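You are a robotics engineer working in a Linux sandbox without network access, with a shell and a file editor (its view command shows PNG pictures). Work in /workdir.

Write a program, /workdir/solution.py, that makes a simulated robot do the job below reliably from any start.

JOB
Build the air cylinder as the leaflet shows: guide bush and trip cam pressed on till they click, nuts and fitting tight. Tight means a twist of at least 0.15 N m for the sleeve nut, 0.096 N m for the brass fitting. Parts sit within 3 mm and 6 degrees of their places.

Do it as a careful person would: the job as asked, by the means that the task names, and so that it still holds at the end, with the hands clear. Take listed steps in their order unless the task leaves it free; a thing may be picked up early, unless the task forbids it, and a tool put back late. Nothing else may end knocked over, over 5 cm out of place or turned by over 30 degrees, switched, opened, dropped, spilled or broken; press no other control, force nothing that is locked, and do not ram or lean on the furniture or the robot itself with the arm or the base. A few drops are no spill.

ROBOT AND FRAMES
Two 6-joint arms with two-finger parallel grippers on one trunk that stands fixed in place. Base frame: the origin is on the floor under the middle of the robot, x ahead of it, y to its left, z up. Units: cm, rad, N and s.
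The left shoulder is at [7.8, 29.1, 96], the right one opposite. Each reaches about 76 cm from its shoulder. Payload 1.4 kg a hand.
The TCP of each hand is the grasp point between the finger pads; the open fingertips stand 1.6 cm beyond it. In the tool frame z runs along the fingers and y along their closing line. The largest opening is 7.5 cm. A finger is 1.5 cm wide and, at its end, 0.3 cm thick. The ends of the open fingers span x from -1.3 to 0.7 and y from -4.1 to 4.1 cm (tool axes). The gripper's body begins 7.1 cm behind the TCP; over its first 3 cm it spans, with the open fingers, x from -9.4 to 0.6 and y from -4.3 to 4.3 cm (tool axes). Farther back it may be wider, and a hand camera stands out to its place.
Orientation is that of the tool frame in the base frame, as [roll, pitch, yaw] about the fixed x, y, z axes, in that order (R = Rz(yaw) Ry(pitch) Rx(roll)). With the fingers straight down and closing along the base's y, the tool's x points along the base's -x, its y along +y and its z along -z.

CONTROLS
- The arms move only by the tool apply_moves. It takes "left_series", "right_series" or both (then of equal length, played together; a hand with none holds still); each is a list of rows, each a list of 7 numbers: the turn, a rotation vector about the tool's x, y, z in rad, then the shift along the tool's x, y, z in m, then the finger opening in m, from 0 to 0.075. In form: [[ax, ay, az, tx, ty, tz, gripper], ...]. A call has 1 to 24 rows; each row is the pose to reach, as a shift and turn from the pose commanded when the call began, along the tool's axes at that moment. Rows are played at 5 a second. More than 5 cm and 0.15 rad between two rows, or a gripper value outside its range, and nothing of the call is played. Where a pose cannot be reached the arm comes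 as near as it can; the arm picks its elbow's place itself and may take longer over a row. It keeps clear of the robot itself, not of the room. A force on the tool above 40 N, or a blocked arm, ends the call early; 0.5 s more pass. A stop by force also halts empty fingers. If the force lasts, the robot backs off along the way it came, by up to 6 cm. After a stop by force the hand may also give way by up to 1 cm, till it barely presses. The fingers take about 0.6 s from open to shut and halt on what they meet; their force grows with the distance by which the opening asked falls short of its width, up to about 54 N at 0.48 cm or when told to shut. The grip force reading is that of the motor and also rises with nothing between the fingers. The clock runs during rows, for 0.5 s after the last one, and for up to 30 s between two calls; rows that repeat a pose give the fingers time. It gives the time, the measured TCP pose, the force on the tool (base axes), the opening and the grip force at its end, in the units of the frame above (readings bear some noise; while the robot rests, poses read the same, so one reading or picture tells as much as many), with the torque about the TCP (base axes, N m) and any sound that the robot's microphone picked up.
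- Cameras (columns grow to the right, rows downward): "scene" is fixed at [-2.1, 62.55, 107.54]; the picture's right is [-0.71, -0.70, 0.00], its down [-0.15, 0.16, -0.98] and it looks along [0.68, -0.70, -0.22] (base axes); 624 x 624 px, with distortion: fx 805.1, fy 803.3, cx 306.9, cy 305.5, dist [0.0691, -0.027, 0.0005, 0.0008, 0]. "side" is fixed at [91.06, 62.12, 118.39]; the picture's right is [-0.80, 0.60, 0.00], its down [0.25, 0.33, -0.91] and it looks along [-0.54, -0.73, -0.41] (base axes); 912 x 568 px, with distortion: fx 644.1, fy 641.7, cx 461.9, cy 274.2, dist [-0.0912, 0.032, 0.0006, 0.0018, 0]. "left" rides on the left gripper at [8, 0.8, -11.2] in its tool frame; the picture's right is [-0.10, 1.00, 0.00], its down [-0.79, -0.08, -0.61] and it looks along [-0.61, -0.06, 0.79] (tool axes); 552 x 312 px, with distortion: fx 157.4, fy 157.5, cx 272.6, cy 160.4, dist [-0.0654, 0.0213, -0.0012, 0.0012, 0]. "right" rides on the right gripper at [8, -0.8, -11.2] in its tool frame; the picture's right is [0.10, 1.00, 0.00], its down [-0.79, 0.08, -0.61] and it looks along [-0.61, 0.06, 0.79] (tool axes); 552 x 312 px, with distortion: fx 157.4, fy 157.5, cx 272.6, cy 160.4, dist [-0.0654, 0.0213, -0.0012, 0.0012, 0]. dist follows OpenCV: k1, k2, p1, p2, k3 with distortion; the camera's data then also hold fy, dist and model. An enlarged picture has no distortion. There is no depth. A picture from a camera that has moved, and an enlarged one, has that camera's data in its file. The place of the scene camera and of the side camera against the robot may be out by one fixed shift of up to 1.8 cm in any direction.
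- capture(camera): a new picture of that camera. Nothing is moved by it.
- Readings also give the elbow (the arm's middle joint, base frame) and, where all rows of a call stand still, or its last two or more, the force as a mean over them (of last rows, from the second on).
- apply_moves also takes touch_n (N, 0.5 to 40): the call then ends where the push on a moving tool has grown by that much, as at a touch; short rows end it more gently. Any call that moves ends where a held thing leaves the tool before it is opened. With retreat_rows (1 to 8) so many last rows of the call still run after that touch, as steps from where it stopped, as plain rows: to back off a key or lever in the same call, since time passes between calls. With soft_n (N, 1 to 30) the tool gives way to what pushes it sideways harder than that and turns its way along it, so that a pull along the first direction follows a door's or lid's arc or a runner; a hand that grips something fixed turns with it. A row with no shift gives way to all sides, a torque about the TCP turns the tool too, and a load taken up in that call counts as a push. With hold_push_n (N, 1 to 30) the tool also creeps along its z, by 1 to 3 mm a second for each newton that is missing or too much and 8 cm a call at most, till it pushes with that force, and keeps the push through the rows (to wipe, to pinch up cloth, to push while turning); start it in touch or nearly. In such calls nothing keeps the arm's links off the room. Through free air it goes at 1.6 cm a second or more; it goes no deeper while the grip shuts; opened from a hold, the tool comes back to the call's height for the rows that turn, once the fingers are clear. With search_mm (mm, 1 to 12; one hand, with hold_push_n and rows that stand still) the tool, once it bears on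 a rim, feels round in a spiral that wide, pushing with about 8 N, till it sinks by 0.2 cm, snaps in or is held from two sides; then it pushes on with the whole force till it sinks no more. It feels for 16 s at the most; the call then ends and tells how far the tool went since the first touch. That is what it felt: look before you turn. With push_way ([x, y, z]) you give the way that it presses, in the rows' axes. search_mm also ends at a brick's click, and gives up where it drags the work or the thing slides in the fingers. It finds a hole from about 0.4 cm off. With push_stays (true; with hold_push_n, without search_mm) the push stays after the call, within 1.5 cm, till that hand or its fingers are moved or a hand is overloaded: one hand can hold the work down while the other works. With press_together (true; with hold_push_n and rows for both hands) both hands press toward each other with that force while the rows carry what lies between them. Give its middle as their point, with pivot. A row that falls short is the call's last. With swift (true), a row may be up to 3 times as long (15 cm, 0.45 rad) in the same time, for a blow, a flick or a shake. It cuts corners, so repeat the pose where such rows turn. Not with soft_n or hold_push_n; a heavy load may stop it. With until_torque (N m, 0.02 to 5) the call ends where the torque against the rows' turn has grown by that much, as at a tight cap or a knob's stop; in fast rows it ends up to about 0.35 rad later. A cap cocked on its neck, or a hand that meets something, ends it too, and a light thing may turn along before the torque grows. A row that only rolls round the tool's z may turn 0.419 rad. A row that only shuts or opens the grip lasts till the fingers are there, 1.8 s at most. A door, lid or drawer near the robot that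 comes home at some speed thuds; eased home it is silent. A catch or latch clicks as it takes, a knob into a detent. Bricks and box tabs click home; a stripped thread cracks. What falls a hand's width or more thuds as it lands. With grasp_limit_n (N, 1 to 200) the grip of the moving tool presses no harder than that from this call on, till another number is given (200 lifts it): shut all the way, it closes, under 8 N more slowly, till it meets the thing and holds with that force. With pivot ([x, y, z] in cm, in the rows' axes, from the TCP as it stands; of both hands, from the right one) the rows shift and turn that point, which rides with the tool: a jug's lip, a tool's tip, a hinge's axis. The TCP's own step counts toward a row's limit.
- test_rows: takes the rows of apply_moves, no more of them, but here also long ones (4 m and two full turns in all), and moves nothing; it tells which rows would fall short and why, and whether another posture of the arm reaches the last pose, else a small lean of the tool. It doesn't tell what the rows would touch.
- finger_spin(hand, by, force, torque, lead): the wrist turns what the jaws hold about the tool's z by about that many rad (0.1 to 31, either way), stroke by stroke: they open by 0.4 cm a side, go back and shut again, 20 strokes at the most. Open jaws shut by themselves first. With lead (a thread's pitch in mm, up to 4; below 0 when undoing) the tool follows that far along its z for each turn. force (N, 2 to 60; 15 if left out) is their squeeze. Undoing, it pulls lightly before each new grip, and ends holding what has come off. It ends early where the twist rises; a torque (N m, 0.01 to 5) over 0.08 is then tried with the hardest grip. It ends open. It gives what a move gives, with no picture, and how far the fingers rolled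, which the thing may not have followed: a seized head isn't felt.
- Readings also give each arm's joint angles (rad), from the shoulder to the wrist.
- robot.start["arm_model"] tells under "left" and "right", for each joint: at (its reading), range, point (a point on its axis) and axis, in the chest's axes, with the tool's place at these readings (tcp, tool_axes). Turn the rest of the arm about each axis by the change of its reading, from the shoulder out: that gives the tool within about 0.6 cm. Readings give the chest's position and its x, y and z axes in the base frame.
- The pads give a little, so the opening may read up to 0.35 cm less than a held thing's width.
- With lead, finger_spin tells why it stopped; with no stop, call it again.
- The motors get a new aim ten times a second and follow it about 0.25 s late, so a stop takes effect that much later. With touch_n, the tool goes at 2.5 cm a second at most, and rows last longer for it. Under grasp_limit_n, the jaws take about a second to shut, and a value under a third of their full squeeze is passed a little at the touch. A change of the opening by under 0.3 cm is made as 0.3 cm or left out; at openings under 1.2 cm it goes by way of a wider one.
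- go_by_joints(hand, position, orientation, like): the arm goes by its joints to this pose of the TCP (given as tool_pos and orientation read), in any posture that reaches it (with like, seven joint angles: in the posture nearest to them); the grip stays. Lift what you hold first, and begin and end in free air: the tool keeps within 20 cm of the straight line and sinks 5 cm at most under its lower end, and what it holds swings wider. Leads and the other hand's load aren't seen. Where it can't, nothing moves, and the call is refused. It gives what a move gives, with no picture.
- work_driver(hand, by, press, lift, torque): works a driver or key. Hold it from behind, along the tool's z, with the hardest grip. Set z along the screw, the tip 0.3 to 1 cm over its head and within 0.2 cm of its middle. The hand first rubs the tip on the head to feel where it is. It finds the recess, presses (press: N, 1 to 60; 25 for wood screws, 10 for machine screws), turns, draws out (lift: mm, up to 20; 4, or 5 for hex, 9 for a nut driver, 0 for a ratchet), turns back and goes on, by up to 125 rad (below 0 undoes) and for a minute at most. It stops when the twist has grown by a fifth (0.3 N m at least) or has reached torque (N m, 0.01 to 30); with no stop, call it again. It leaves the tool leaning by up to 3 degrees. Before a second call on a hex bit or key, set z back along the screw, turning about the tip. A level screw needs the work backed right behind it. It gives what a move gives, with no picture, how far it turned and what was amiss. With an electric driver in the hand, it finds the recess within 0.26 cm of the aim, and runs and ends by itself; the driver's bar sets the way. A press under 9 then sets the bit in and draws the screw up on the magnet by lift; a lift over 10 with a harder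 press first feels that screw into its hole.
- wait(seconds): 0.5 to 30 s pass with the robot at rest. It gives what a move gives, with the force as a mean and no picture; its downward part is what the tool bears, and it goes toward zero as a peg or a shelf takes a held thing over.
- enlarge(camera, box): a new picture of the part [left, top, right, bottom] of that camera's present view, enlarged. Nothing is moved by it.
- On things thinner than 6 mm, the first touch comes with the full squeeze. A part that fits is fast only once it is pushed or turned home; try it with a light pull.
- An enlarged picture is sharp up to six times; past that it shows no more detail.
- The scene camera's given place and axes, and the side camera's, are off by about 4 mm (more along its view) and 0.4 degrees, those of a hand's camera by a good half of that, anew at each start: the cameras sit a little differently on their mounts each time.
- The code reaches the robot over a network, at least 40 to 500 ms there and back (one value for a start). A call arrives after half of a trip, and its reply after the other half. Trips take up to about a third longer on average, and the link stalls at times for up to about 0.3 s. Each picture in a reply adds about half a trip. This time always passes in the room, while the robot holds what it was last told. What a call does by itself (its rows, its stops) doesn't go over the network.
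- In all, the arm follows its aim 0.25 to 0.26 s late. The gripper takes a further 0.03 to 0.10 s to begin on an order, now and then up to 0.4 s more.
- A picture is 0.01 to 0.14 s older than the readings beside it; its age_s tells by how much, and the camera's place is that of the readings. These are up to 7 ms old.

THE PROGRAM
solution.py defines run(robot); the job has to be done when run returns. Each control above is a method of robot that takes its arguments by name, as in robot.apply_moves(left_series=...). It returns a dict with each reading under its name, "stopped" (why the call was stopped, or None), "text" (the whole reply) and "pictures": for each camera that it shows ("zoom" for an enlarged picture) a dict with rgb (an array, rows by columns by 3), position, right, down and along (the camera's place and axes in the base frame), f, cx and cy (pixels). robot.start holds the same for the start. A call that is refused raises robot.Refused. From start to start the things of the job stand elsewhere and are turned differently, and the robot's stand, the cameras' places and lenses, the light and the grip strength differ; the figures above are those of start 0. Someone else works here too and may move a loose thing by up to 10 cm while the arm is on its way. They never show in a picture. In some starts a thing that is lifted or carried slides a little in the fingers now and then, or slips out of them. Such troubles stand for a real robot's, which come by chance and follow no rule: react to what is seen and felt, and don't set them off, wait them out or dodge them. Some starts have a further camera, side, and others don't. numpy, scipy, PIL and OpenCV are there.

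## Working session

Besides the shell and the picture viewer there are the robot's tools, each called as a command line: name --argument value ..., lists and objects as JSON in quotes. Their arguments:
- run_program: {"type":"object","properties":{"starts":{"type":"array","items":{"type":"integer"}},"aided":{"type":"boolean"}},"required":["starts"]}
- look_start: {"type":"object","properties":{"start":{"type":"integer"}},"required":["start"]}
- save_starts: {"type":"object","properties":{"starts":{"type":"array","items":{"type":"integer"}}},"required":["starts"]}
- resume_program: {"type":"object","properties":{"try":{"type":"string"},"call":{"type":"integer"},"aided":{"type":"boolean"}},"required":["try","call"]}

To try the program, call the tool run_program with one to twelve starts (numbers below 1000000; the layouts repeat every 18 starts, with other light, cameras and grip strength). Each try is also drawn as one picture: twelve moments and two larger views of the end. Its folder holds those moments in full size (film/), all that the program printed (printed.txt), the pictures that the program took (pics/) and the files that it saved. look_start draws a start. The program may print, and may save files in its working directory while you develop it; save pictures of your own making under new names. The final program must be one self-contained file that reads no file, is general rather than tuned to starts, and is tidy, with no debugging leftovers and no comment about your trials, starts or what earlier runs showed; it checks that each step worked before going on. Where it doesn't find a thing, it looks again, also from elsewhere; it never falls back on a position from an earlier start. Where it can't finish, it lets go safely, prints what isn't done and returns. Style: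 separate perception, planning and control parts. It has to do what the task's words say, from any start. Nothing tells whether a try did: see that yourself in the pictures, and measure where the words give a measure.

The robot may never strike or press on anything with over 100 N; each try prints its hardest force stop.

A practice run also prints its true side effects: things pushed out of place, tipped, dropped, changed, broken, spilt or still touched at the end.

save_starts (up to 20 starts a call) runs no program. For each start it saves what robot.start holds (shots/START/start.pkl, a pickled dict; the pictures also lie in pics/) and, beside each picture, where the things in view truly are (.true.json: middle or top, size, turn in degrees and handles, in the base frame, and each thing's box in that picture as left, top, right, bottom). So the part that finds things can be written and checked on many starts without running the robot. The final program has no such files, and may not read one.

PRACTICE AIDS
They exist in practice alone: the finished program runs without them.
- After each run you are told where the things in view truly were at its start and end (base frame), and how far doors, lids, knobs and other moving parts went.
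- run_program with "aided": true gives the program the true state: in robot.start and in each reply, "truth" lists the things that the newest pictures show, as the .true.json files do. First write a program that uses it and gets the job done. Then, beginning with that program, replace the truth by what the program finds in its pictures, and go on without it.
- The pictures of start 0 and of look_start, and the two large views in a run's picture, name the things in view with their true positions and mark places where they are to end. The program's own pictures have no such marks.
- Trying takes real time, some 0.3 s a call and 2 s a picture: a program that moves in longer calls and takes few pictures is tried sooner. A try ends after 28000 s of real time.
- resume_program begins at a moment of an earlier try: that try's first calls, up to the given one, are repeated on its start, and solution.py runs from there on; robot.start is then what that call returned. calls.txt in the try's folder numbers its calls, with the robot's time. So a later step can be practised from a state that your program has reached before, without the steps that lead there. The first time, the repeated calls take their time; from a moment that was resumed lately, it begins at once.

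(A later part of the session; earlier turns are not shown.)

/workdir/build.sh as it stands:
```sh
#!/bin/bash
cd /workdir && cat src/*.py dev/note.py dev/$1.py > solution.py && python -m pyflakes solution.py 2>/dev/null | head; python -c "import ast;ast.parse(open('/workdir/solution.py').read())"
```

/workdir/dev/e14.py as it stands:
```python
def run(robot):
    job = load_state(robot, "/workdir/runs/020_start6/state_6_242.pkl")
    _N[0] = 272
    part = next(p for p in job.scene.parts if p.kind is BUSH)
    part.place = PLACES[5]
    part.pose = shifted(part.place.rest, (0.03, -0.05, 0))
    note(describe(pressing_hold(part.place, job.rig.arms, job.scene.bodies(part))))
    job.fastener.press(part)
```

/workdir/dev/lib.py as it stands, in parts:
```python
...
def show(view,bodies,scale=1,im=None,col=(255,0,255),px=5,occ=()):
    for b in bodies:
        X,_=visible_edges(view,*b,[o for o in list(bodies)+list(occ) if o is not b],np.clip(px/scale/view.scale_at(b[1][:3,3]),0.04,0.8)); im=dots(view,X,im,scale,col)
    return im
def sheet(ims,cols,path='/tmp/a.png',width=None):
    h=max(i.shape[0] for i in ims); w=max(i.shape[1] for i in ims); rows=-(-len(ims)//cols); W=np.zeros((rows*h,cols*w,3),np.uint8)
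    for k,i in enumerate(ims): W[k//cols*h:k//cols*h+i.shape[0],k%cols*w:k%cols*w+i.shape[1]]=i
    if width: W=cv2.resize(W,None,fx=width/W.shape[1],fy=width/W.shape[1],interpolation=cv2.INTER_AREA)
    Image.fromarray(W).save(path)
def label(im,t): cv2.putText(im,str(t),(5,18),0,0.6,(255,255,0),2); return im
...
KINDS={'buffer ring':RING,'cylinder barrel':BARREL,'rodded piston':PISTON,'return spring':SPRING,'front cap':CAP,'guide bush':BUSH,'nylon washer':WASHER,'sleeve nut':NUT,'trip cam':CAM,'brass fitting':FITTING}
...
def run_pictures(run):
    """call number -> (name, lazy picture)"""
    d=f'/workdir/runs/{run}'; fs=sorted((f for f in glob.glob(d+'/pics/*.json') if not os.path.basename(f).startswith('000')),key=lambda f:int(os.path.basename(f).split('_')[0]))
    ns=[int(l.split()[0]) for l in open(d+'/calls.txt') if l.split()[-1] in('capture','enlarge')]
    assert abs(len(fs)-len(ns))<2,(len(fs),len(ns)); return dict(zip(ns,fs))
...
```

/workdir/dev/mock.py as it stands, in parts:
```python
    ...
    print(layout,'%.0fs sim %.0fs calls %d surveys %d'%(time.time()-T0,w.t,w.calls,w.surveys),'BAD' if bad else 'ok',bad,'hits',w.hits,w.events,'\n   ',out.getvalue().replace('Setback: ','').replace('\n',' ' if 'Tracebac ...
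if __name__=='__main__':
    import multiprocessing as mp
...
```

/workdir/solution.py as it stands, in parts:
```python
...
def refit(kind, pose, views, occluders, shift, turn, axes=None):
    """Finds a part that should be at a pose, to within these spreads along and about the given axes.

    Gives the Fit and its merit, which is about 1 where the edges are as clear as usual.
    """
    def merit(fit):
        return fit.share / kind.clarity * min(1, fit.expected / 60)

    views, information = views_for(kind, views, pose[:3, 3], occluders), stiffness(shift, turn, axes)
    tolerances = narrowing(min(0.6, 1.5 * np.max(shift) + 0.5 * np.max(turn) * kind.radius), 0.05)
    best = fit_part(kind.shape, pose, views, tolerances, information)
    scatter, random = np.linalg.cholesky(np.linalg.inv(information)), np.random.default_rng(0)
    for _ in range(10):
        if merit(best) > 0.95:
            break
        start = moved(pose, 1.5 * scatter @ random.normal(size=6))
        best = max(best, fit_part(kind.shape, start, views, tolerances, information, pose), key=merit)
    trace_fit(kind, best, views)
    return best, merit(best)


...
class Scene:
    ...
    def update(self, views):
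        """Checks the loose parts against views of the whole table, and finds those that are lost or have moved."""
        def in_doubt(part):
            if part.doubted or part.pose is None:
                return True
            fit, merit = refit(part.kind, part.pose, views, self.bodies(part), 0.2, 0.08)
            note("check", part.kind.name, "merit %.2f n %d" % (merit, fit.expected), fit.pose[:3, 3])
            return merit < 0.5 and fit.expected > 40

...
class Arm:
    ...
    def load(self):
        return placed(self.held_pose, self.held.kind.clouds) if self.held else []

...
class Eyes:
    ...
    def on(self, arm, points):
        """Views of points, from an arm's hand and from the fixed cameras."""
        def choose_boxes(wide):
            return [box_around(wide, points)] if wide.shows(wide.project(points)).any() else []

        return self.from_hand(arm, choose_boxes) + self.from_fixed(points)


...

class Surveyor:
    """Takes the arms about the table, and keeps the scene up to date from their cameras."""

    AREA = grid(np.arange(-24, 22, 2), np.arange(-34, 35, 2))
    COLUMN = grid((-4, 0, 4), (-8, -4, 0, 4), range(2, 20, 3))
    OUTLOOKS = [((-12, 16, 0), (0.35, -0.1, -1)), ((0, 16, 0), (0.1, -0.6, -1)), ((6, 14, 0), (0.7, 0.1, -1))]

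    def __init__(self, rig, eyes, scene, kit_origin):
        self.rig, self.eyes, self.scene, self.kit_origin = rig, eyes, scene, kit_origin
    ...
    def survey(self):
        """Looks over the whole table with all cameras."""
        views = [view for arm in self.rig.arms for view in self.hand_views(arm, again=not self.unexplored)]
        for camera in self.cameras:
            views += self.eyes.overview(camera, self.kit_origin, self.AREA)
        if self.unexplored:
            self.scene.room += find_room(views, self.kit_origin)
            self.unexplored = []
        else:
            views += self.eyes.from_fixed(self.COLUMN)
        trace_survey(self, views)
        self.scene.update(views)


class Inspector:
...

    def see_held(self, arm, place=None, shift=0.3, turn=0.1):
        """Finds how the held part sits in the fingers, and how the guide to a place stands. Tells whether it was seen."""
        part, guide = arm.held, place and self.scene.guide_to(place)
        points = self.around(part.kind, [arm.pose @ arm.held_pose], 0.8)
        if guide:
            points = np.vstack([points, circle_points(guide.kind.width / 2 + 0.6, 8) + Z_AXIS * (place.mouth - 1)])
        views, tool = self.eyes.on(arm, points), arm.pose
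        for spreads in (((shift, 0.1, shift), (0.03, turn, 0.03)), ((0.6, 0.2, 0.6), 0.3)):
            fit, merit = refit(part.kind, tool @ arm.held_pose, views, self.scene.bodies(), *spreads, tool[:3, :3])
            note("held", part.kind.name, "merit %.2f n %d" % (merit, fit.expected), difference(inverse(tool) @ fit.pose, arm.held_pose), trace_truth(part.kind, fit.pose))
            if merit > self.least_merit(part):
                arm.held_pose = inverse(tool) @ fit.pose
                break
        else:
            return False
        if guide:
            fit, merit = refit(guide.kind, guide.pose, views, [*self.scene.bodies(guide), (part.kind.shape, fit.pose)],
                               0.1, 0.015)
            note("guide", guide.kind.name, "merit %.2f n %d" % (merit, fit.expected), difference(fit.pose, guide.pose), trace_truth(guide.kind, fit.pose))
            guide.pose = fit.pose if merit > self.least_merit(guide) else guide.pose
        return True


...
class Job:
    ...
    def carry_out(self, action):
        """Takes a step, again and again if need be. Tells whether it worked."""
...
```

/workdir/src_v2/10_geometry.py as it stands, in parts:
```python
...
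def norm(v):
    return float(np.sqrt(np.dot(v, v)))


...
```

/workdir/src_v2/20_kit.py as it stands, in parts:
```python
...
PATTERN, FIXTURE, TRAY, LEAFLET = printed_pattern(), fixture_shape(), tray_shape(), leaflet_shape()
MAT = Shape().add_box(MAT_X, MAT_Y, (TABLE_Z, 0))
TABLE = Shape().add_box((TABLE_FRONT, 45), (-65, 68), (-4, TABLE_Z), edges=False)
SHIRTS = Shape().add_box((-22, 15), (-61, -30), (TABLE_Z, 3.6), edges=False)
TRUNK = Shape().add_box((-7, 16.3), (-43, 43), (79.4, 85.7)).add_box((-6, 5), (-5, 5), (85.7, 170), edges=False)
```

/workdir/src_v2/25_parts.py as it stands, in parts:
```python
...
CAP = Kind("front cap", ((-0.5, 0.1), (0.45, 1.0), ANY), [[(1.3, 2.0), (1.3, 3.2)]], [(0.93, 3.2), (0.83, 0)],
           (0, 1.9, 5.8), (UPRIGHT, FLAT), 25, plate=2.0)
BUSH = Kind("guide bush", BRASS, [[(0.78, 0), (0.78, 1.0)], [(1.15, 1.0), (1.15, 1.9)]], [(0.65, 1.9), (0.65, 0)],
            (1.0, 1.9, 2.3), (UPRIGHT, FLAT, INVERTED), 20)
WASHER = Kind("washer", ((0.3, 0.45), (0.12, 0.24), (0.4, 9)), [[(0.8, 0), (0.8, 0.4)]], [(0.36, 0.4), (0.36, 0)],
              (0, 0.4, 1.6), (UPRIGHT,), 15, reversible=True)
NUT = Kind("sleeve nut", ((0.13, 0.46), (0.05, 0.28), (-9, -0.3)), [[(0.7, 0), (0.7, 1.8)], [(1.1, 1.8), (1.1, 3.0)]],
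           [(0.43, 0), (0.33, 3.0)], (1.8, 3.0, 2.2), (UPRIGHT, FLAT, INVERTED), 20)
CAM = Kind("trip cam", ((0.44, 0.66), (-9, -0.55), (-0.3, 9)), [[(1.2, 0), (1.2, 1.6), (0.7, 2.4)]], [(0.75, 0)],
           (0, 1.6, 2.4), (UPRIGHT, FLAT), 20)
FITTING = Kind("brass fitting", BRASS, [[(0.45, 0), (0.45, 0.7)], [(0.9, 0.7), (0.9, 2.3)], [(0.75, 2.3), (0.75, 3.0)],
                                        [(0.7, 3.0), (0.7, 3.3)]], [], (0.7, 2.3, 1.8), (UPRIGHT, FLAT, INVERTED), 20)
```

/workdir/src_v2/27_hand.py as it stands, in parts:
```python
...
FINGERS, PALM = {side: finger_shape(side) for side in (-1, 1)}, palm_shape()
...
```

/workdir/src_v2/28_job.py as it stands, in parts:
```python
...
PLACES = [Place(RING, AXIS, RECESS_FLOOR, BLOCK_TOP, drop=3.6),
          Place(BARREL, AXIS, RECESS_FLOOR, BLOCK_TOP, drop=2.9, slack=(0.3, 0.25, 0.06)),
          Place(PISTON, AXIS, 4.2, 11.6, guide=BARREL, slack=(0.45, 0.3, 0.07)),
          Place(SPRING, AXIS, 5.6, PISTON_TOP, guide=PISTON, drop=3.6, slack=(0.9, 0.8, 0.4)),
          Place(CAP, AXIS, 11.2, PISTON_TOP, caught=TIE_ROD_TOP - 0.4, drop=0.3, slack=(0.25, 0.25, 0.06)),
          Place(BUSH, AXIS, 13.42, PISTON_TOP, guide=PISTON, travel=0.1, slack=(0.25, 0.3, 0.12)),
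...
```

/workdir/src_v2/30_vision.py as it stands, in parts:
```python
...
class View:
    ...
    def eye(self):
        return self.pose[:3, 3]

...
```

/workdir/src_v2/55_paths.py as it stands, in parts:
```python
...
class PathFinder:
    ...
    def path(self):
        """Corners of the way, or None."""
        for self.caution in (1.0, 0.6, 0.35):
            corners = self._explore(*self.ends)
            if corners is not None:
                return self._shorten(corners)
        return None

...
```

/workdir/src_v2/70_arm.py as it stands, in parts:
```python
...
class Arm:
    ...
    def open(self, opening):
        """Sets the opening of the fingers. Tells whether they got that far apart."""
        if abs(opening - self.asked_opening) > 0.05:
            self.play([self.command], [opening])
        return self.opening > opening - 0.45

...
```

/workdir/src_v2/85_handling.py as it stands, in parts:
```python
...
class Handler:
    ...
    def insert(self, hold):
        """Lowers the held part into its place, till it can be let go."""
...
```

```bash
cd /workdir; export OMP_NUM_THREADS=1; python3 - <<'E'
import sys; sys.path.insert(0,'dev')
from lib import *
ims=[]
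for r,ns in (('11',(322,331,337)),('12',(422,435)),('2',(459,466,472,492,502,508))):
    for n in ns:
        ims.append(label(np.array(Image.open(f'runs/023_start{r}/fits/{n:04d}.jpg')).copy(),' '*12+r))
sheet(ims,2)
E
```

```text
(no output)
```

View /tmp/a.png

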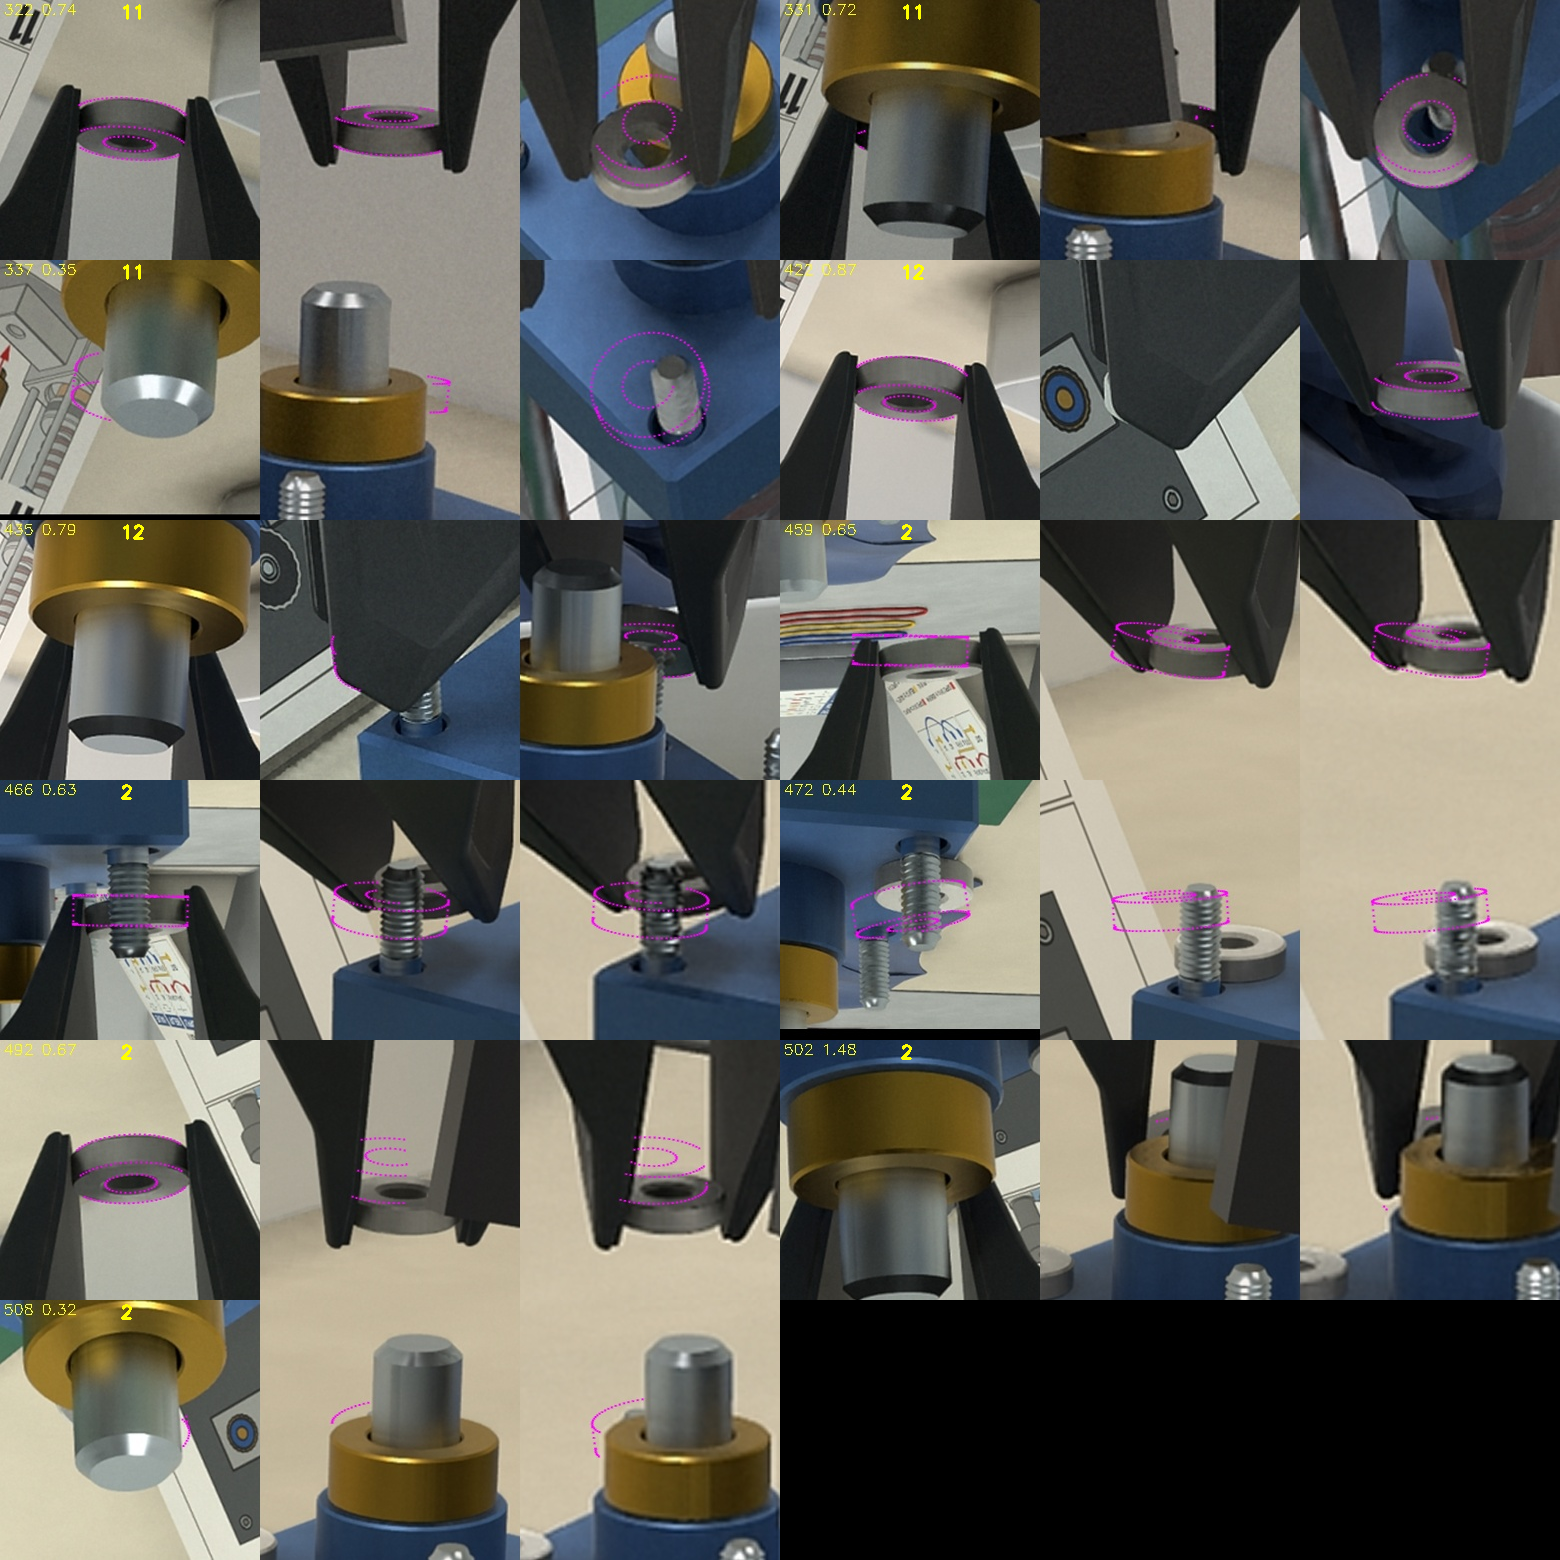

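```bash
cd /workdir; cat src/30_vision.py; ls runs/023_start2 | tr '\n' ' '; du -sh runs; df -h /workdir /tmp | tail -2; free -g | head -2
```

```text
# =============================================================================================
# Perception: cameras, and the fit of a model's edges to pictures
# =============================================================================================

def camera_pose(picture):
    """The pose in the base frame that the robot gives for a picture's camera."""
    u, _, vt = np.linalg.svd(np.array([picture["right"], picture["down"], picture["along"]], float).T)
    return frame(picture["position"], u @ vt)


class View:
    """A picture, the pose of its camera, and the robot's bodies that may stand in its way."""

    def __init__(self, camera, picture, pose, blockers=()):
        self.camera, self.pose, self.blockers = camera, pose, list(blockers)
        self.rgb = np.ascontiguousarray(picture["rgb"][..., :3])
        self.focal = np.array([picture["f"], picture.get("fy", picture["f"])], float)
        self.centre = np.array([picture["cx"], picture["cy"]], float) - 0.5
        self.distortion = np.array(picture.get("dist", np.zeros(5)), float)
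        self.size = np.array(self.rgb.shape[1::-1])
        self.tone = 16 * np.sqrt(self.rgb.astype(np.float32) + 4)

    @property
    def eye(self):
        return self.pose[:3, 3]

    def project(self, points):
        """Pixels of points; what is behind the camera or far to its side lands outside the picture."""
        local = (np.asarray(points, float) - self.eye) @ self.pose[:3, :3]
        depth = np.maximum(local[..., 2], 1e-3)
        x, y = local[..., 0] / depth, local[..., 1] / depth
        if self.distortion.any():
            k1, k2, p1, p2, k3 = self.distortion
            r2 = np.minimum(x * x + y * y, 1.6 * np.sum((self.size / 2 / self.focal) ** 2))
            radial = 1 + r2 * (k1 + r2 * (k2 + r2 * k3))
            x, y = np.clip(x, -9, 9), np.clip(y, -9, 9)
            x, y = (x * radial + 2 * p1 * x * y + p2 * (r2 + 2 * x * x),
                    y * radial + 2 * p2 * x * y + p1 * (r2 + 2 * y * y))
        pixels = np.stack([x, y], -1) * self.focal + self.centre
        return np.where(local[..., 2:] > 0.5, np.clip(pixels, -9e3, 9e3), -9e3)

    def rays(self, pixels):
        """Directions in which pixels look."""
        flat = (np.asarray(pixels, float).reshape(-1, 1, 2) - self.centre) / self.focal
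        if self.distortion.any():
            flat = cv2.undistortPoints(flat, np.eye(3), self.distortion)
        return unit(np.c_[flat[:, 0], np.ones(len(flat))] @ self.pose[:3, :3].T)

    def shows(self, pixels, border=0):
        return ((pixels >= border) & (pixels <= self.size - 1 - border)).all(-1)

    def scale_at(self, point):
        """Pixels per cm at a point."""
        return self.focal[0] / max(3.0, (point - self.eye) @ self.pose[:3, 2])


def sample(image, pixels):
    """Bilinear samples of an image at a 2-D array of pixels."""
    pixels = np.asarray(pixels, np.float32)
    return cv2.remap(image, pixels[..., 0], pixels[..., 1], cv2.INTER_LINEAR, borderMode=cv2.BORDER_REPLICATE)


def visible_edges(view, shape, pose, occluders, spacing):
    """Points and tangents of those edges of a body that the view shows."""
    eye = transform(inverse(pose), view.eye)
    local, tangents = shape.edge_points(eye, spacing)
    points = transform(pose, local)
    keep = np.flatnonzero(view.shows(view.project(points), 3))
    keep = keep[~hidden_by([(shape, pose), *occluders], points[keep], view.eye)]
    keep = keep[~hidden_by(view.blockers, points[keep], view.eye, -0.06)]
    return points[keep], tangents[keep] @ pose[:3, :3].T


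class Marks:
    """What a picture shows across the expected edges of a model.

    For each model point: the offsets (pixels along the edge's normal) and strengths of the
    clearest steps or white lines near it, and how its own offset changes as the point moves.
    """

    CANDIDATES, STEP = 4, 0.5

    def __init__(self, view, points, tangents, reach, line_width=None, weight=1.0):
        pixels = view.project(points)
        along = unit(view.project(points + 0.01 * tangents) - pixels)
        across = along[:, ::-1] * [-1, 1]
        slopes = [((view.project(points + 0.01 * axis) - pixels) * across).sum(1) / 0.01 for axis in np.eye(3)]
        self.points, self.slopes, self.reach, self.weight = points, np.stack(slopes, 1), reach, weight
        blur = 0.8 if line_width is None else float(np.clip(0.35 * line_width, 0.8, 3.0))
        offsets = np.arange(-reach - 3 * blur, reach + 3 * blur + 0.01, self.STEP)
        grid = pixels[:, None] + across[:, None] * offsets[None, :, None]
        profiles = sum(sample(view.tone, grid + slide * along[:, None]) for slide in (-1.3, 0, 1.3)) / 3
        if line_width is None:
            slope = gaussian_filter1d(profiles, blur / self.STEP, axis=1, order=1) / self.STEP
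            response = np.sqrt((slope ** 2).mean(2))
        else:
            bend = gaussian_filter1d(profiles[..., 0], blur / self.STEP, axis=1, order=2)
            response = -bend * (blur / self.STEP) ** 2
        left, middle, right = response[:, :-2], response[:, 1:-1], response[:, 2:]
        peaks = np.where((middle > left) & (middle >= right) & (np.abs(offsets[1:-1]) <= reach)
                         & view.shows(grid[:, 1:-1], 2), np.maximum(middle, 0), 0)
        places = offsets[1:-1] + self.STEP * 0.5 * (left - right) / np.minimum(left - 2 * middle + right, -1e-6)
        best = np.argsort(-peaks, axis=1)[:, :self.CANDIDATES]
        heights = np.take_along_axis(peaks, best, 1)
        self.offsets = np.clip(np.take_along_axis(places, best, 1), -2 * reach, 2 * reach)
        self.strengths = heights ** 2 / (heights ** 2 + 3.0 ** 2 + (0.3 * heights[:, :1]) ** 2)

    def jacobian(self, about):
        """Change of the offsets as the points shift and turn about a place."""
        return np.c_[self.slopes, np.cross(self.points - about, self.slopes)]


class Fit:
    """A fitted pose, its covariance, and how many of the expected edge points were found."""

    def __init__(self, pose, covariance, expected, found):
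        self.pose, self.covariance, self.expected, self.found = pose, covariance, expected, found
        self.share = found / max(expected, 1)

    def spread_at(self, point):
        """Standard deviation of a point that rides with the pose, in its worst direction."""
        lever = np.c_[np.eye(3), -cross_matrix(point - self.pose[:3, 3])]
        return float(np.sqrt(np.linalg.eigvalsh(lever @ self.covariance @ lever.T)[-1]))


def stiffness(shift, turn, axes=None):
    """Information matrix of a pose known to within these spreads along and about the given axes."""
    axes = np.kron(np.eye(2), np.eye(3) if axes is None else axes)
    return axes @ np.diag(1 / np.r_[np.ones(3) * shift, np.ones(3) * turn] ** 2) @ axes.T


def narrowing(first, last):
    """Tolerances that close in from first to last."""
    count = max(2, int(np.log(max(first, last) / last) / np.log(1.7)) + 2)
    return tuple(np.geomspace(max(first, last), last, count))


def align(pose, find_marks, tolerances, prior_information, prior=None, sign=1):
    """Moves a pose until the model's edges lie on those of the pictures.

    find_marks(pose, tolerance) gives the Marks for a pose. With sign -1 the pose is that of the
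    camera and the model stands still.
    """
    prior = pose if prior is None else prior
    information, expected, found = prior_information, 0, 0.0
    for tolerance in tolerances:
        marks = find_marks(pose, tolerance)
        if not marks:
            break
        jacobian = sign * np.vstack([m.jacobian(pose[:3, 3]) for m in marks])
        offsets, strengths = np.vstack([m.offsets for m in marks]), np.vstack([m.strengths for m in marks])
        reach = np.concatenate([np.full(len(m.points), m.reach) for m in marks])
        trust = np.concatenate([np.full(len(m.points), m.weight) for m in marks])
        pull = prior_information @ difference(prior, pose)
        motion = np.zeros(6)
        for share in (0.6, 0.6, 0.45, 0.45, 0.33, 0.33, 0.25, 0.25):
            width = np.maximum(share * reach, 0.7)
            match = strengths * np.exp(-0.5 * ((offsets - (jacobian @ motion)[:, None]) / width[:, None]) ** 2)
            total = match.sum(1)
            target = (match * offsets).sum(1) / (total + 1e-9)
            weight = trust * total / (total + 0.25) / (1.0 + width ** 2)
            information = prior_information + jacobian.T @ (jacobian * weight[:, None])
            motion = np.linalg.solve(information, pull + jacobian.T @ (weight * target))
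        pose = moved(pose, motion)
        expected, found = float(trust.sum()), float(trust @ match.max(1))
    return Fit(pose, np.linalg.inv(information), expected, found)


def body_marks(view, shape, pose, occluders, tolerance, weight=1.0, line_width=None, pixel_spacing=4):
    """Marks of one body in one view, as a list; tolerance is how far off it may be, in cm."""
    scale = view.scale_at(pose[:3, 3])
    points, tangents = visible_edges(view, shape, pose, occluders, np.clip(pixel_spacing / scale, 0.06, 0.6))
    if len(points) < 4:
        return []
    scale = view.scale_at(np.median(points, 0))
    return [Marks(view, points, tangents, float(np.clip(tolerance * scale, 1.6, 24)),
                  line_width and line_width * scale, weight)]


def fit_camera(views, pose, prior_information, tolerances, landmarks=(), carried=(), occluders=()):
    """Finds the pose of the camera that took the views.

    landmarks are further bodies of known pose, occluders only hide things, and carried bodies
    (posed in the camera's frame) ride with the camera.
    """
    standing = list(views[0].blockers)

    def set_pose(candidate):
        for view in views:
            view.pose, view.blockers = candidate, standing + [(shape, candidate @ place) for shape, place in carried]

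    def find_marks(candidate, tolerance):
        set_pose(candidate)
        fixed, marks = [(FIXTURE, np.eye(4)), *landmarks], []
        for view in views:
            marks += body_marks(view, PATTERN, np.eye(4), [*fixed, *occluders], tolerance, 1.0, PRINT_WIDTH)
            if tolerance > 0.25:
                marks += body_marks(view, MAT, np.eye(4), [*fixed, *occluders], tolerance, 0.5)
            for body in fixed:
                marks += body_marks(view, *body, [b for b in [*fixed, *occluders] if b is not body], tolerance, 0.5)
        return marks

    fit = align(pose, find_marks, tolerances, prior_information, sign=-1)
    for view in views:
        view.blockers = standing
    return fit


def fit_mount(pictures, openings, mount):
    """Finds the pose of a hand's camera in the tool frame from its pictures of the fingers."""
    def find_marks(candidate, tolerance):
        return [marks for picture, opening in zip(pictures, openings) for finger in finger_bodies(np.eye(4), opening)
                for marks in body_marks(View("hand", picture, candidate), *finger, [], tolerance)]

    fits = [align(moved(mount, np.r_[mount[:3, :3] @ shift, 0, 0, 0]), find_marks, (0.5, 0.35, 0.2, 0.1, 0.05, 0.05),
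                  stiffness((0.2, 0.2, 0.35), 0.004, mount[:3, :3]), mount, -1)
            for shift in ((0, 0, 0), (0.3, 0, 0), (-0.3, 0, 0), (0, 0.3, 0), (0, -0.3, 0))]
    return max(fits, key=lambda fit: fit.share)


def mat_likeness(view):
    """A blurred picture of how green each pixel is, from 0 to 1."""
    red, green, blue = np.log(cv2.GaussianBlur(view.rgb.astype(np.float32), (0, 0), 1.0) + 8).transpose(2, 0, 1)
    greenness = np.minimum((green - red) / 0.25, (green - blue) / 0.06)
    return cv2.GaussianBlur(np.clip(greenness - 0.3, 0, 1).astype(np.float32), (0, 0), 1.5)


def find_kit(views):
    """Roughly where the kit frame's origin is, from views posed in the base frame."""
    xs, ys = np.meshgrid(np.arange(0.0, 100), np.arange(-60.0, 60), indexing="ij")
    around_x, around_y = np.meshgrid(np.arange(-25, 26), np.arange(-33, 34), indexing="ij")
    on_mat = (around_x >= MAT_X[0]) & (around_x <= MAT_X[1]) & (around_y >= MAT_Y[0]) & (around_y <= MAT_Y[1])
    votes = np.where(on_mat, 1, -1.5).astype(np.float32)
    likenesses, best = [mat_likeness(view) for view in views], (-np.inf, None)
    for z in np.arange(62.0, 88):
        pixels = [view.project(np.stack([xs, ys, np.full(xs.shape, z)], -1)) for view in views]
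        seen = np.array([sample(likeness, at) * view.shows(at) for view, likeness, at in zip(views, likenesses, pixels)])
        scores = cv2.filter2D(seen.sum(0) ** 1.5, -1, votes, borderType=cv2.BORDER_CONSTANT)
        at = np.unravel_index(scores.argmax(), scores.shape)
        if scores[at] > best[0]:
            best = scores[at], np.array([xs[at], ys[at], z])
    return best[1]


def aim_at_mat(view, span):
    """Turns the view's camera by up to span about each axis so that the mat's outline is matched."""
    xs, ys = np.meshgrid(np.arange(MAT_X[0] - 3.2, MAT_X[1] + 4, 1.6), np.arange(MAT_Y[0] - 3.2, MAT_Y[1] + 4, 1.6))
    points = np.c_[xs.ravel(), ys.ravel(), np.zeros(xs.size)] + [0.5, 0.5, 0]
    on_mat = MAT.hulls[0].distance(points - [0, 0, 0.4]) < 0
    on_plate = (np.abs(points[:, 0]) < 4.7) & (np.abs(points[:, 1]) < 9.1)
    votes = np.where(on_mat & ~on_plate, 1.0, -1.5)
    points[on_plate, 2] = 1.4
    likeness, best = mat_likeness(view), view.pose
    for step, count in ((span / 5, 5), (span / 15, 2)):
        steps = np.arange(-count, count + 1) * step
        poses, scores = [best @ frame(axes=rotation(turn)) for turn in itertools.product(steps, repeat=3)], []
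        for view.pose in poses:
            pixels = view.project(points)
            scores.append((sample(likeness, pixels[None])[0] * view.shows(pixels)) @ votes)
        best = poses[int(np.argmax(scores))]
    return best
calls.txt film film.png fits log.txt pics printed.txt replies.pkl solution.py state_0_0.pkl state_1_54.pkl state_2_110.pkl state_3_169.pkl state_4_204.pkl state_5_277.pkl state_6_393.pkl state_7_444.pkl state_8_476.pkl survey_1003.pkl survey_1052.pkl survey_565.pkl survey_653.pkl survey_705.pkl survey_757.pkl survey_839.pkl survey_890.pkl survey_941.pkl trace.txt 7.9G	runs
/dev/vda        252G  9.9G   72G  13% /
/dev/vda        252G  9.9G   72G  13% /
               total        used        free      shared  buff/cache   available
Mem:               3           0           2           0           0           3
```

```bash
cd /workdir; export OMP_NUM_THREADS=1 OPENBLAS_NUM_THREADS=1; mkdir -p cases; cat > dev/replay.py <<'E'
"""Replays steps of a run with its own code and stores every refit as a case: replay.py RUN:step,step ..."""
import sys, os, glob, pickle, json, copy, tempfile, traceback, time
import numpy as np
from PIL import Image
class Stop(BaseException): pass
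def replay(arg):
    run,step=arg; d=f'/workdir/runs/{run}'; out=f'/workdir/cases/{run}_{step}.pkl'
    if os.path.exists(out): return
    os.chdir(tempfile.mkdtemp()); import types; M=types.ModuleType('sol'); G=M.__dict__; exec(compile(open(d+'/solution.py').read(),'sol','exec'),G)
    R={}; f=open(d+'/replies.pkl','rb')
    while True:
        try: r=pickle.load(f); R[r[0]]=r
        except EOFError: break
    fs=sorted((f for f in glob.glob(d+'/pics/*.json') if not os.path.basename(f).startswith('000') and 'true' not in f),key=lambda f:int(os.path.basename(f).split('_')[0]))
    P=dict(zip([n for n in R if R[n][1] in('capture','enlarge')],fs))
    def pic(f):
        p=json.load(open(f)); p['rgb']=np.array(Image.open(f[:-5]+'.png').convert('RGB')); p['file']=f; return p
    class Robot:
        class Refused(Exception): pass
        def __getattr__(s,name):
            def call(**a):
                n=G['_N'][0]+1
                if n not in R or R[n][1]!=name: raise Stop(f'diverged at {n} {name}')
                r=dict(R[n][3])
                if n in P: r['pictures']={a['camera'] if name=='capture' else 'zoom':pic(P[n])}
                return r
            return call
    robot=Robot(); robot.start={'pictures':{c:pic(f'{d}/pics/000_{c}.json') for c in('left','right','scene','side')}} if os.path.exists(d+'/pics/000_left.json') else {}
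    class U(pickle.Unpickler):
        def persistent_load(s,key): return robot if key=='robot' else G[key[6:]] if key.startswith('class ') else G['_SHARED'][int(key)]
    job,truth,n=U(open(glob.glob(f'{d}/state_{step}_*.pkl')[0],'rb')).load(); G['_TRUTH'].update(truth); G['_N'][:]=n
    init=G['View'].__init__
    def vinit(s,camera,picture,*a,**k): init(s,camera,picture,*a,**k); s.file=picture.get('file')
    G['View'].__init__=vinit; G['trace_fit']=G['trace_survey']=lambda *a:None
    cases=[]; plain=G['refit']; on=G['Eyes'].on; last={}
    def eyes_on(s,arm,points): last['arm']=arm; return on(s,arm,points)
    G['Eyes'].on=eyes_on
    def refit(kind,pose,views,occluders,shift,turn,axes=None):
        fit,merit=plain(kind,pose,views,occluders,shift,turn,axes); fr=sys._getframe(1); who=fr.f_code.co_name; arm=last.get('arm')
        if who!='in_doubt':
            vs=[copy.copy(v) for v in views]
            for v in vs: v.rgb=v.tone=None
            T=G['_TRUTH']; tr=[(np.array(t['centre'])-T['origin'],t.get('tilt'),t.get('yaw')) for t in T.get('now',[]) if G['_NAMES'].get(t['name']) is kind]
            cases.append(dict(run=run,n=G['_N'][0],who='held' if axes is not None else 'guide' if who=='see_held' else 'lying',kind=kind,pose=pose,views=vs,occluders=list(occluders),shift=shift,turn=turn,axes=axes,
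              fit=fit.pose,merit=merit,expected=fit.expected,truth=tr,tool=arm.pose,opening=arm.opening,side=arm.side,mount=arm.mount))
        return fit,merit
    G['refit']=refit
    def no_survey(*a): raise Stop('survey')
    if not os.environ.get('SURVEYS'): G['Surveyor'].survey=no_survey
    t0=time.time()
    try: job.carry_out(job.steps()[step][1]); end='done'
    except Stop as e: end=str(e)
    except Exception: end=traceback.format_exc()[-300:]
    class Pk(pickle.Pickler):
        def persistent_id(s,obj):
            if isinstance(obj,type) and G.get(obj.__name__) is obj: return 'class '+obj.__name__
            return next((str(i) for i,o in G['_SHARED'].items() if o is obj),None) if isinstance(obj,(G['Shape'],G['Kind'])) else None
    with open(out,'wb') as f: Pk(f).dump(cases)
    print(run,step,len(cases),'%.0fs'%(time.time()-t0),end,flush=True)
if __name__=='__main__':
    jobs=[]
    for a in sys.argv[1:]:
        pat,steps=a.split(':')
        for d in sorted(glob.glob('/workdir/runs/'+pat)):
            jobs+=[(os.path.basename(d),int(s)) for s in steps.split(',') if glob.glob(f'{d}/state_{s}_*.pkl')]
    import multiprocessing as mp
    with mp.Pool(2,maxtasksperchild=1) as p: p.map(replay,jobs,1)
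E
ls runs/023_start2/pics | head -12; timeout 500 python3 dev/replay.py '023_*:7,8,9,10'
```

```text
000_left.json
000_left.png
000_right.json
000_right.png
000_scene.json
000_scene.png
000_side.json
000_side.png
004_zoom.json
004_zoom.png
006_zoom.json
006_zoom.png
023_start1 8 4 11s done
023_start1 7 4 13s done
023_start1 10 4 15s done
023_start1 9 4 18s done
Setback: the washer is not where it should be.
023_start11 7 9 9s survey
Setback: the washer is not where it should be.
023_start12 7 9 10s survey
023_start2 7 9 31s done
Setback: no way is found to bring the washer to its place.
023_start2 8 10 31s survey
023_start4 7 4 7s done
023_start4 8 5 7s done
023_start4 9 4 10s done
023_start4 10 4 11s done
023_start7 8 4 11s done
023_start7 7 5 14s done
023_start7 10 4 13s done
Setback: the washer is not where it should be.
023_start7 9 2 15s survey
```

```bash
cd /workdir; export OMP_NUM_THREADS=1 OPENBLAS_NUM_THREADS=1; timeout 570 python3 dev/replay.py '023_*:1,2,3,4,5,6,11,12,13,14,23,24' > /tmp/replay.log 2>&1; grep -c done /tmp/replay.log; grep -v "done\|Setback" /tmp/replay.log; cat >> dev/lib.py <<'E'
def load_cases(pattern):
    names=list(KINDS.values()); shared=dict(enumerate([*names, *[k.shape for k in names], FIXTURE, SHIRTS, TRUNK, TRAY, LEAFLET, MAT, TABLE, PALM,*FINGERS.values(), *PLACES]))
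    class U(pickle.Unpickler):
        def persistent_load(self,key): return globals()[key[6:]] if key.startswith('class ') else shared[int(key)]
    C=[c for f in sorted(glob.glob(f'/workdir/cases/{pattern}.pkl')) for c in U(open(f,'rb')).load()]
    return sorted(C,key=lambda c:(c['run'],c['n']))
def case_views(c):
    vs=[copy.copy(v) for v in c['views']]
    for v in vs: v.rgb=np.array(Image.open(v.file[:-5]+'.png').convert('RGB')); v.tone=16*np.sqrt(v.rgb.astype(np.float32)+4)
    return vs
def truth_of(c,pose=None):
    pose=c['pose'] if pose is None else pose
    return min(c['truth'],key=lambda t:norm(t[0]-pose[:3,3])) if c['truth'] else (np.full(3,np.nan),0,0)
E
```

```text
53
023_start0 6 12 15s survey
023_start13 6 0 21s survey
023_start4 12 17 27s survey
023_start7 2 2 11s survey
023_start7 3 1 3s survey
```

```bash
cd /workdir; export OMP_NUM_THREADS=1 OPENBLAS_NUM_THREADS=1; python3 - <<'E'
import sys; sys.path.insert(0,'dev')
from lib import *
C=load_cases('023*'); print(len(C))
last=None
for c in C:
    if c['who']!='held' or c['kind'] not in(WASHER,NUT,FITTING,CAM,BUSH): continue
    if last and last['run']==c['run'] and last['n']==c['n']: continue
    last=c
    if c['shift'][0]<0.2: continue
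    t=truth_of(c); A=c['axes']
    print(c['run'][9:],c['n'],c['kind'].name[-6:],'m%.2f n%d'%(c['merit'],c['expected']),'prior err',((c['pose'][:3,3]-t[0])@A).round(2),'fit err',((c['fit'][:3,3]-t[0])@A).round(2),'tilt',t[1], 'lean %d'%np.degrees(np.arccos(-A[2,2])))
E
```

```text
578
0 254 e bush m0.60 n683 prior err [-0.03  0.01 -0.  ] fit err [-0.29  0.12  0.18] tilt 1 lean 49
1 262 e bush m0.98 n414 prior err [0.12 0.04 0.2 ] fit err [ 0.02  0.   -0.02] tilt 3 lean 39
1 312 washer m0.89 n162 prior err [0.03 0.03 0.16] fit err [-0.    0.04  0.04] tilt 1 lean 10
1 342 washer m0.98 n198 prior err [-0.03 -0.01  0.12] fit err [-0.08 -0.    0.01] tilt 1 lean 0
1 369 washer m0.86 n205 prior err [-0.07  0.02  0.03] fit err [ 0.01  0.03 -0.05] tilt 1 lean 0
1 397 washer m0.94 n185 prior err [0.02 0.03 0.17] fit err [0.02 0.06 0.07] tilt 0 lean 10
1 428 ve nut m0.95 n386 prior err [0.08 0.06 0.04] fit err [0.01 0.06 0.01] tilt 1 lean 39
1 497 ve nut m0.84 n380 prior err [ 0.12 -0.08  0.08] fit err [ 0.02 -0.06  0.  ] tilt 1 lean 69
1 585 ve nut m1.04 n521 prior err [0.06 0.05 0.19] fit err [0.04 0.1  0.02] tilt 90 lean 0
1 608 ve nut m0.75 n435 prior err [0.08 0.02 0.1 ] fit err [0.03 0.03 0.05] tilt 1 lean 60
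1 685 ve nut m0.88 n531 prior err [ 0.06 -0.04 -0.02] fit err [ 0.03 -0.04  0.02] tilt 1 lean 79
1 947 ip cam m1.12 n418 prior err [-0.07 -0.02  0.02] fit err [-0.07 -0.03 -0.02] tilt 1 lean 29
1 1001 itting m0.88 n519 prior err [0.11 0.01 0.03] fit err [-0.    0.02  0.02] tilt 91 lean 0
1 1024 itting m0.98 n368 prior err [-0.09  0.07  0.15] fit err [-0.07  0.08  0.03] tilt 2 lean 59
11 268 e bush m1.02 n438 prior err [-0.06  0.01 -0.01] fit err [0.03 0.01 0.01] tilt 1 lean 49
11 322 washer m0.74 n271 prior err [0.15 0.04 0.03] fit err [ 0.17  0.02 -0.3 ] tilt 2 lean 40
12 373 e bush m0.66 n568 prior err [-0.17 -0.   -0.1 ] fit err [-0.07  0.03 -0.03] tilt 1 lean 50
12 422 washer m0.87 n207 prior err [-0.05  0.    0.13] fit err [ 0.04  0.02 -0.07] tilt 2 lean 40
2 410 e bush m1.02 n462 prior err [0.07 0.05 0.12] fit err [-0.1   0.08 -0.01] tilt 1 lean 49
2 459 washer m0.65 n388 prior err [-0.09  0.41 -0.12] fit err [ 0.48  0.18 -0.86] tilt 1 lean 50
2 492 washer m0.67 n204 prior err [-0.44 -0.   -0.03] fit err [-1.   -0.04  0.61] tilt 2 lean 40
4 307 e bush m0.79 n290 prior err [-0.05  0.    0.13] fit err [-0.02 -0.01  0.02] tilt 90 lean 0
4 330 e bush m1.10 n287 prior err [-0.1  -0.05  0.09] fit err [-0.06 -0.03 -0.02] tilt 0 lean 59
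4 382 washer m0.87 n184 prior err [-0.04 -0.03  0.03] fit err [-0.02 -0.   -0.11] tilt 1 lean 30
4 414 washer m0.95 n166 prior err [0.04 0.05 0.11] fit err [0.04 0.07 0.02] tilt 1 lean 30
4 446 washer m1.15 n138 prior err [-0.08  0.03 -0.03] fit err [-0.04  0.04  0.01] tilt 4 lean 40
4 477 washer m0.89 n183 prior err [ 0.02  0.01 -0.  ] fit err [-0.03  0.02 -0.05] tilt 0 lean 19
4 505 ve nut m0.77 n344 prior err [0.08 0.03 0.16] fit err [ 0.03  0.03 -0.21] tilt 2 lean 59
4 577 ve nut m0.68 n448 prior err [-0.12  0.02 -0.02] fit err [ 0.01  0.01 -0.03] tilt 89 lean 10
4 602 ve nut m0.75 n613 prior err [-0.12 -0.01  0.05] fit err [ 0.01 -0.01  0.01] tilt 1 lean 69
4 845 ve nut m0.86 n416 prior err [ 0.06  0.07 -0.05] fit err [-0.08  0.09  0.08] tilt 0 lean 90
4 919 ve nut m0.75 n361 prior err [0.15 0.06 0.08] fit err [0.02 0.04 0.04] tilt 4 lean 59
4 1176 ip cam m1.17 n387 prior err [-0.07  0.03 -0.13] fit err [-0.01  0.03 -0.08] tilt 2 lean 39
4 1230 itting m0.75 n523 prior err [-0.03 -0.04  0.07] fit err [-0.08 -0.    0.02] tilt 90 lean 0
4 1251 itting m0.85 n367 prior err [-0.    0.01  0.1 ] fit err [-0.1   0.01  0.24] tilt 0 lean 59
7 439 washer m0.87 n203 prior err [-0.03 -0.08  0.  ] fit err [ 0.08 -0.04  0.08] tilt 1 lean 49
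7 477 washer m0.99 n166 prior err [ 0.05 -0.02  0.03] fit err [-0.   -0.02  0.01] tilt 1 lean 9
7 601 washer m0.86 n175 prior err [ 0.01 -0.    0.16] fit err [ 0.02  0.02 -0.  ] tilt 0 lean 10
```

```bash
cd /workdir; export OMP_NUM_THREADS=1 OPENBLAS_NUM_THREADS=1; grep " hand " runs/023_start2/log.txt | sed 's/  */ /g; s/\[ /[/g' | sed -n '28,62p' | cut -c1-130; python3 - <<'E'
import sys; sys.path.insert(0,'dev')
from lib import *
C=load_cases('023_start2_[78]')+load_cases('023_start1[12]_7'); ims=[]
for c in C:
    if c['who']=='held' and c['n'] in(459,492,322,422) and c['shift'][0]==0.3:
        v=case_views(c)[0]; ims.append(label(show(v,[(FIXTURE,np.eye(4)),(PATTERN,np.eye(4)),(CAP.shape,PLACES[4].pose)],1.7,px=9),c['run']+' %d'%c['n']))
sheet(ims,2)
E
```

```text
 587 312 #208 hand left doubt 0.16 share 0.66 found 180 [-0.061 -0.013 0.035 -0. 0. 0.001]
 599 320 #213 hand left doubt 0.16 share 0.89 found 523 [-0.072 0.14 0.021 -0. 0.002 0.002]
 649 332 #221 hand left doubt 0.20 share 0.62 found 211 [-0.036 0.048 -0.068 0.002 -0.002 0.004]
 677 332 #225 hand left doubt 0.21 share 0.67 found 225 [-0.046 0.032 -0.061 -0.002 0. 0.002]
 717 343 #231 hand left doubt 0.18 share 0.86 found 284 [-0.008 -0.034 0.053 -0.001 -0. 0.001]
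 731 350 #239 hand left doubt 0.16 share 0.87 found 428 [0.045 0.037 -0.106 0.001 0.001 -0. ]
 756 368 #246 hand right doubt 0.25 share 0.68 found 367 [0.056 -0.13 0.025 0. -0. -0.002]
 770 376 #251 hand right doubt 0.17 share 0.69 found 338 [-0.031 -0.018 -0.022 -0. 0.001 -0.002]
 789 389 #260 hand right doubt 0.22 share 0.73 found 255 [0.053 -0.013 -0.032 0.002 -0.001 -0. ]
 811 402 #269 hand right doubt 0.16 share 0.66 found 606 [-0.025 -0.024 0.031 -0.001 0. 0.001]
 822 409 #275 hand right doubt 0.21 share 0.72 found 403 [-0.023 -0.028 -0.002 0.001 -0.002 0. ]
 837 421 #282 hand left doubt 0.22 share 0.35 found 174 [-0.169 0.066 -0.022 -0.002 -0.01 -0.004]
 859 434 #290 hand left doubt 0.18 share 0.63 found 155 [0.006 0.083 -0.058 0.001 0.001 0.002]
 899 451 #300 hand left doubt 0.16 share 0.63 found 244 [0.024 -0.055 0.103 -0.002 -0.002 -0.001]
 917 458 #306 hand left doubt 0.18 share 0.65 found 203 [-0.074 -0.023 -0.052 -0.002 -0. -0.003]
 940 471 #311 hand left doubt 0.18 share 0.47 found 155 [0.062 0.061 -0.044 0.002 -0.001 0.005]
 965 485 #320 hand left doubt 0.18 share 0.62 found 153 [-0.025 0.022 -0.021 -0.001 0.001 -0.002]
1004 500 #329 hand left doubt 0.16 share 0.65 found 246 [0.038 -0.084 0.128 -0. -0.001 0. ]
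1023 507 #335 hand left doubt 0.18 share 0.63 found 199 [-0.004 0.09 -0.11 -0.002 -0.001 0.001]
1046 520 #340 hand left doubt 0.18 share 0.47 found 142 [0.004 -0.107 -0.048 0.001 -0.001 0.003]
1071 535 #350 hand left doubt 0.18 share 0.60 found 155 [-0.078 0.008 0.018 0. 0.002 -0.003]
1110 550 #359 hand left doubt 0.16 share 0.64 found 255 [0.055 -0.004 0.091 -0.001 -0.003 -0.002]
1126 557 #365 hand left doubt 0.18 share 0.64 found 198 [-0.048 -0.017 -0.053 -0.001 -0. -0.001]
1159 571 #370 hand left doubt 0.18 share 0.59 found 178 [0.059 0.064 -0.035 0. -0.001 0.002]
1180 584 #379 hand left doubt 0.18 share 0.62 found 151 [-0.013 0.049 0.025 -0. 0.001 0. ]
1196 592 #385 hand left doubt 0.16 share 0.63 found 258 [0.032 0.008 -0.032 0. 0.001 0.001]
1207 600 #391 hand left doubt 0.18 share 0.66 found 204 [0.021 0.054 0.014 -0.002 -0.001 0.001]
1229 618 #398 hand right doubt 0.21 share 0.64 found 405 [-0.203 0.022 -0.046 -0.002 0.001 0.006]
1252 634 #408 hand right doubt 0.19 share 0.62 found 225 [-0.083 0.038 -0.024 0. 0. 0.001]
1266 641 #415 hand right doubt 0.16 share 0.58 found 504 [0.053 -0.062 -0.023 0. -0.002 0. ]
1275 646 #421 hand right doubt 0.19 share 0.66 found 465 [0.022 -0.034 -0.007 0. -0.001 -0.001]
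1287 660 #428 hand left doubt 0.19 share 0.59 found 461 [-0.186 0.107 -0.067 0.001 0. 0.001]
1310 679 #442 hand left doubt 0.19 share 0.41 found 335 [0.051 0.027 -0.137 0. 0.007 -0.003]
1323 688 #448 hand left doubt 0.21 share 0.66 found 455 [0.059 -0.217 0.196 0. -0.001 -0.003]
1341 701 #457 hand left doubt 0.18 share 0.27 found 71 [0.033 -0.03 0.015 -0.003 0.001 0. ]
```

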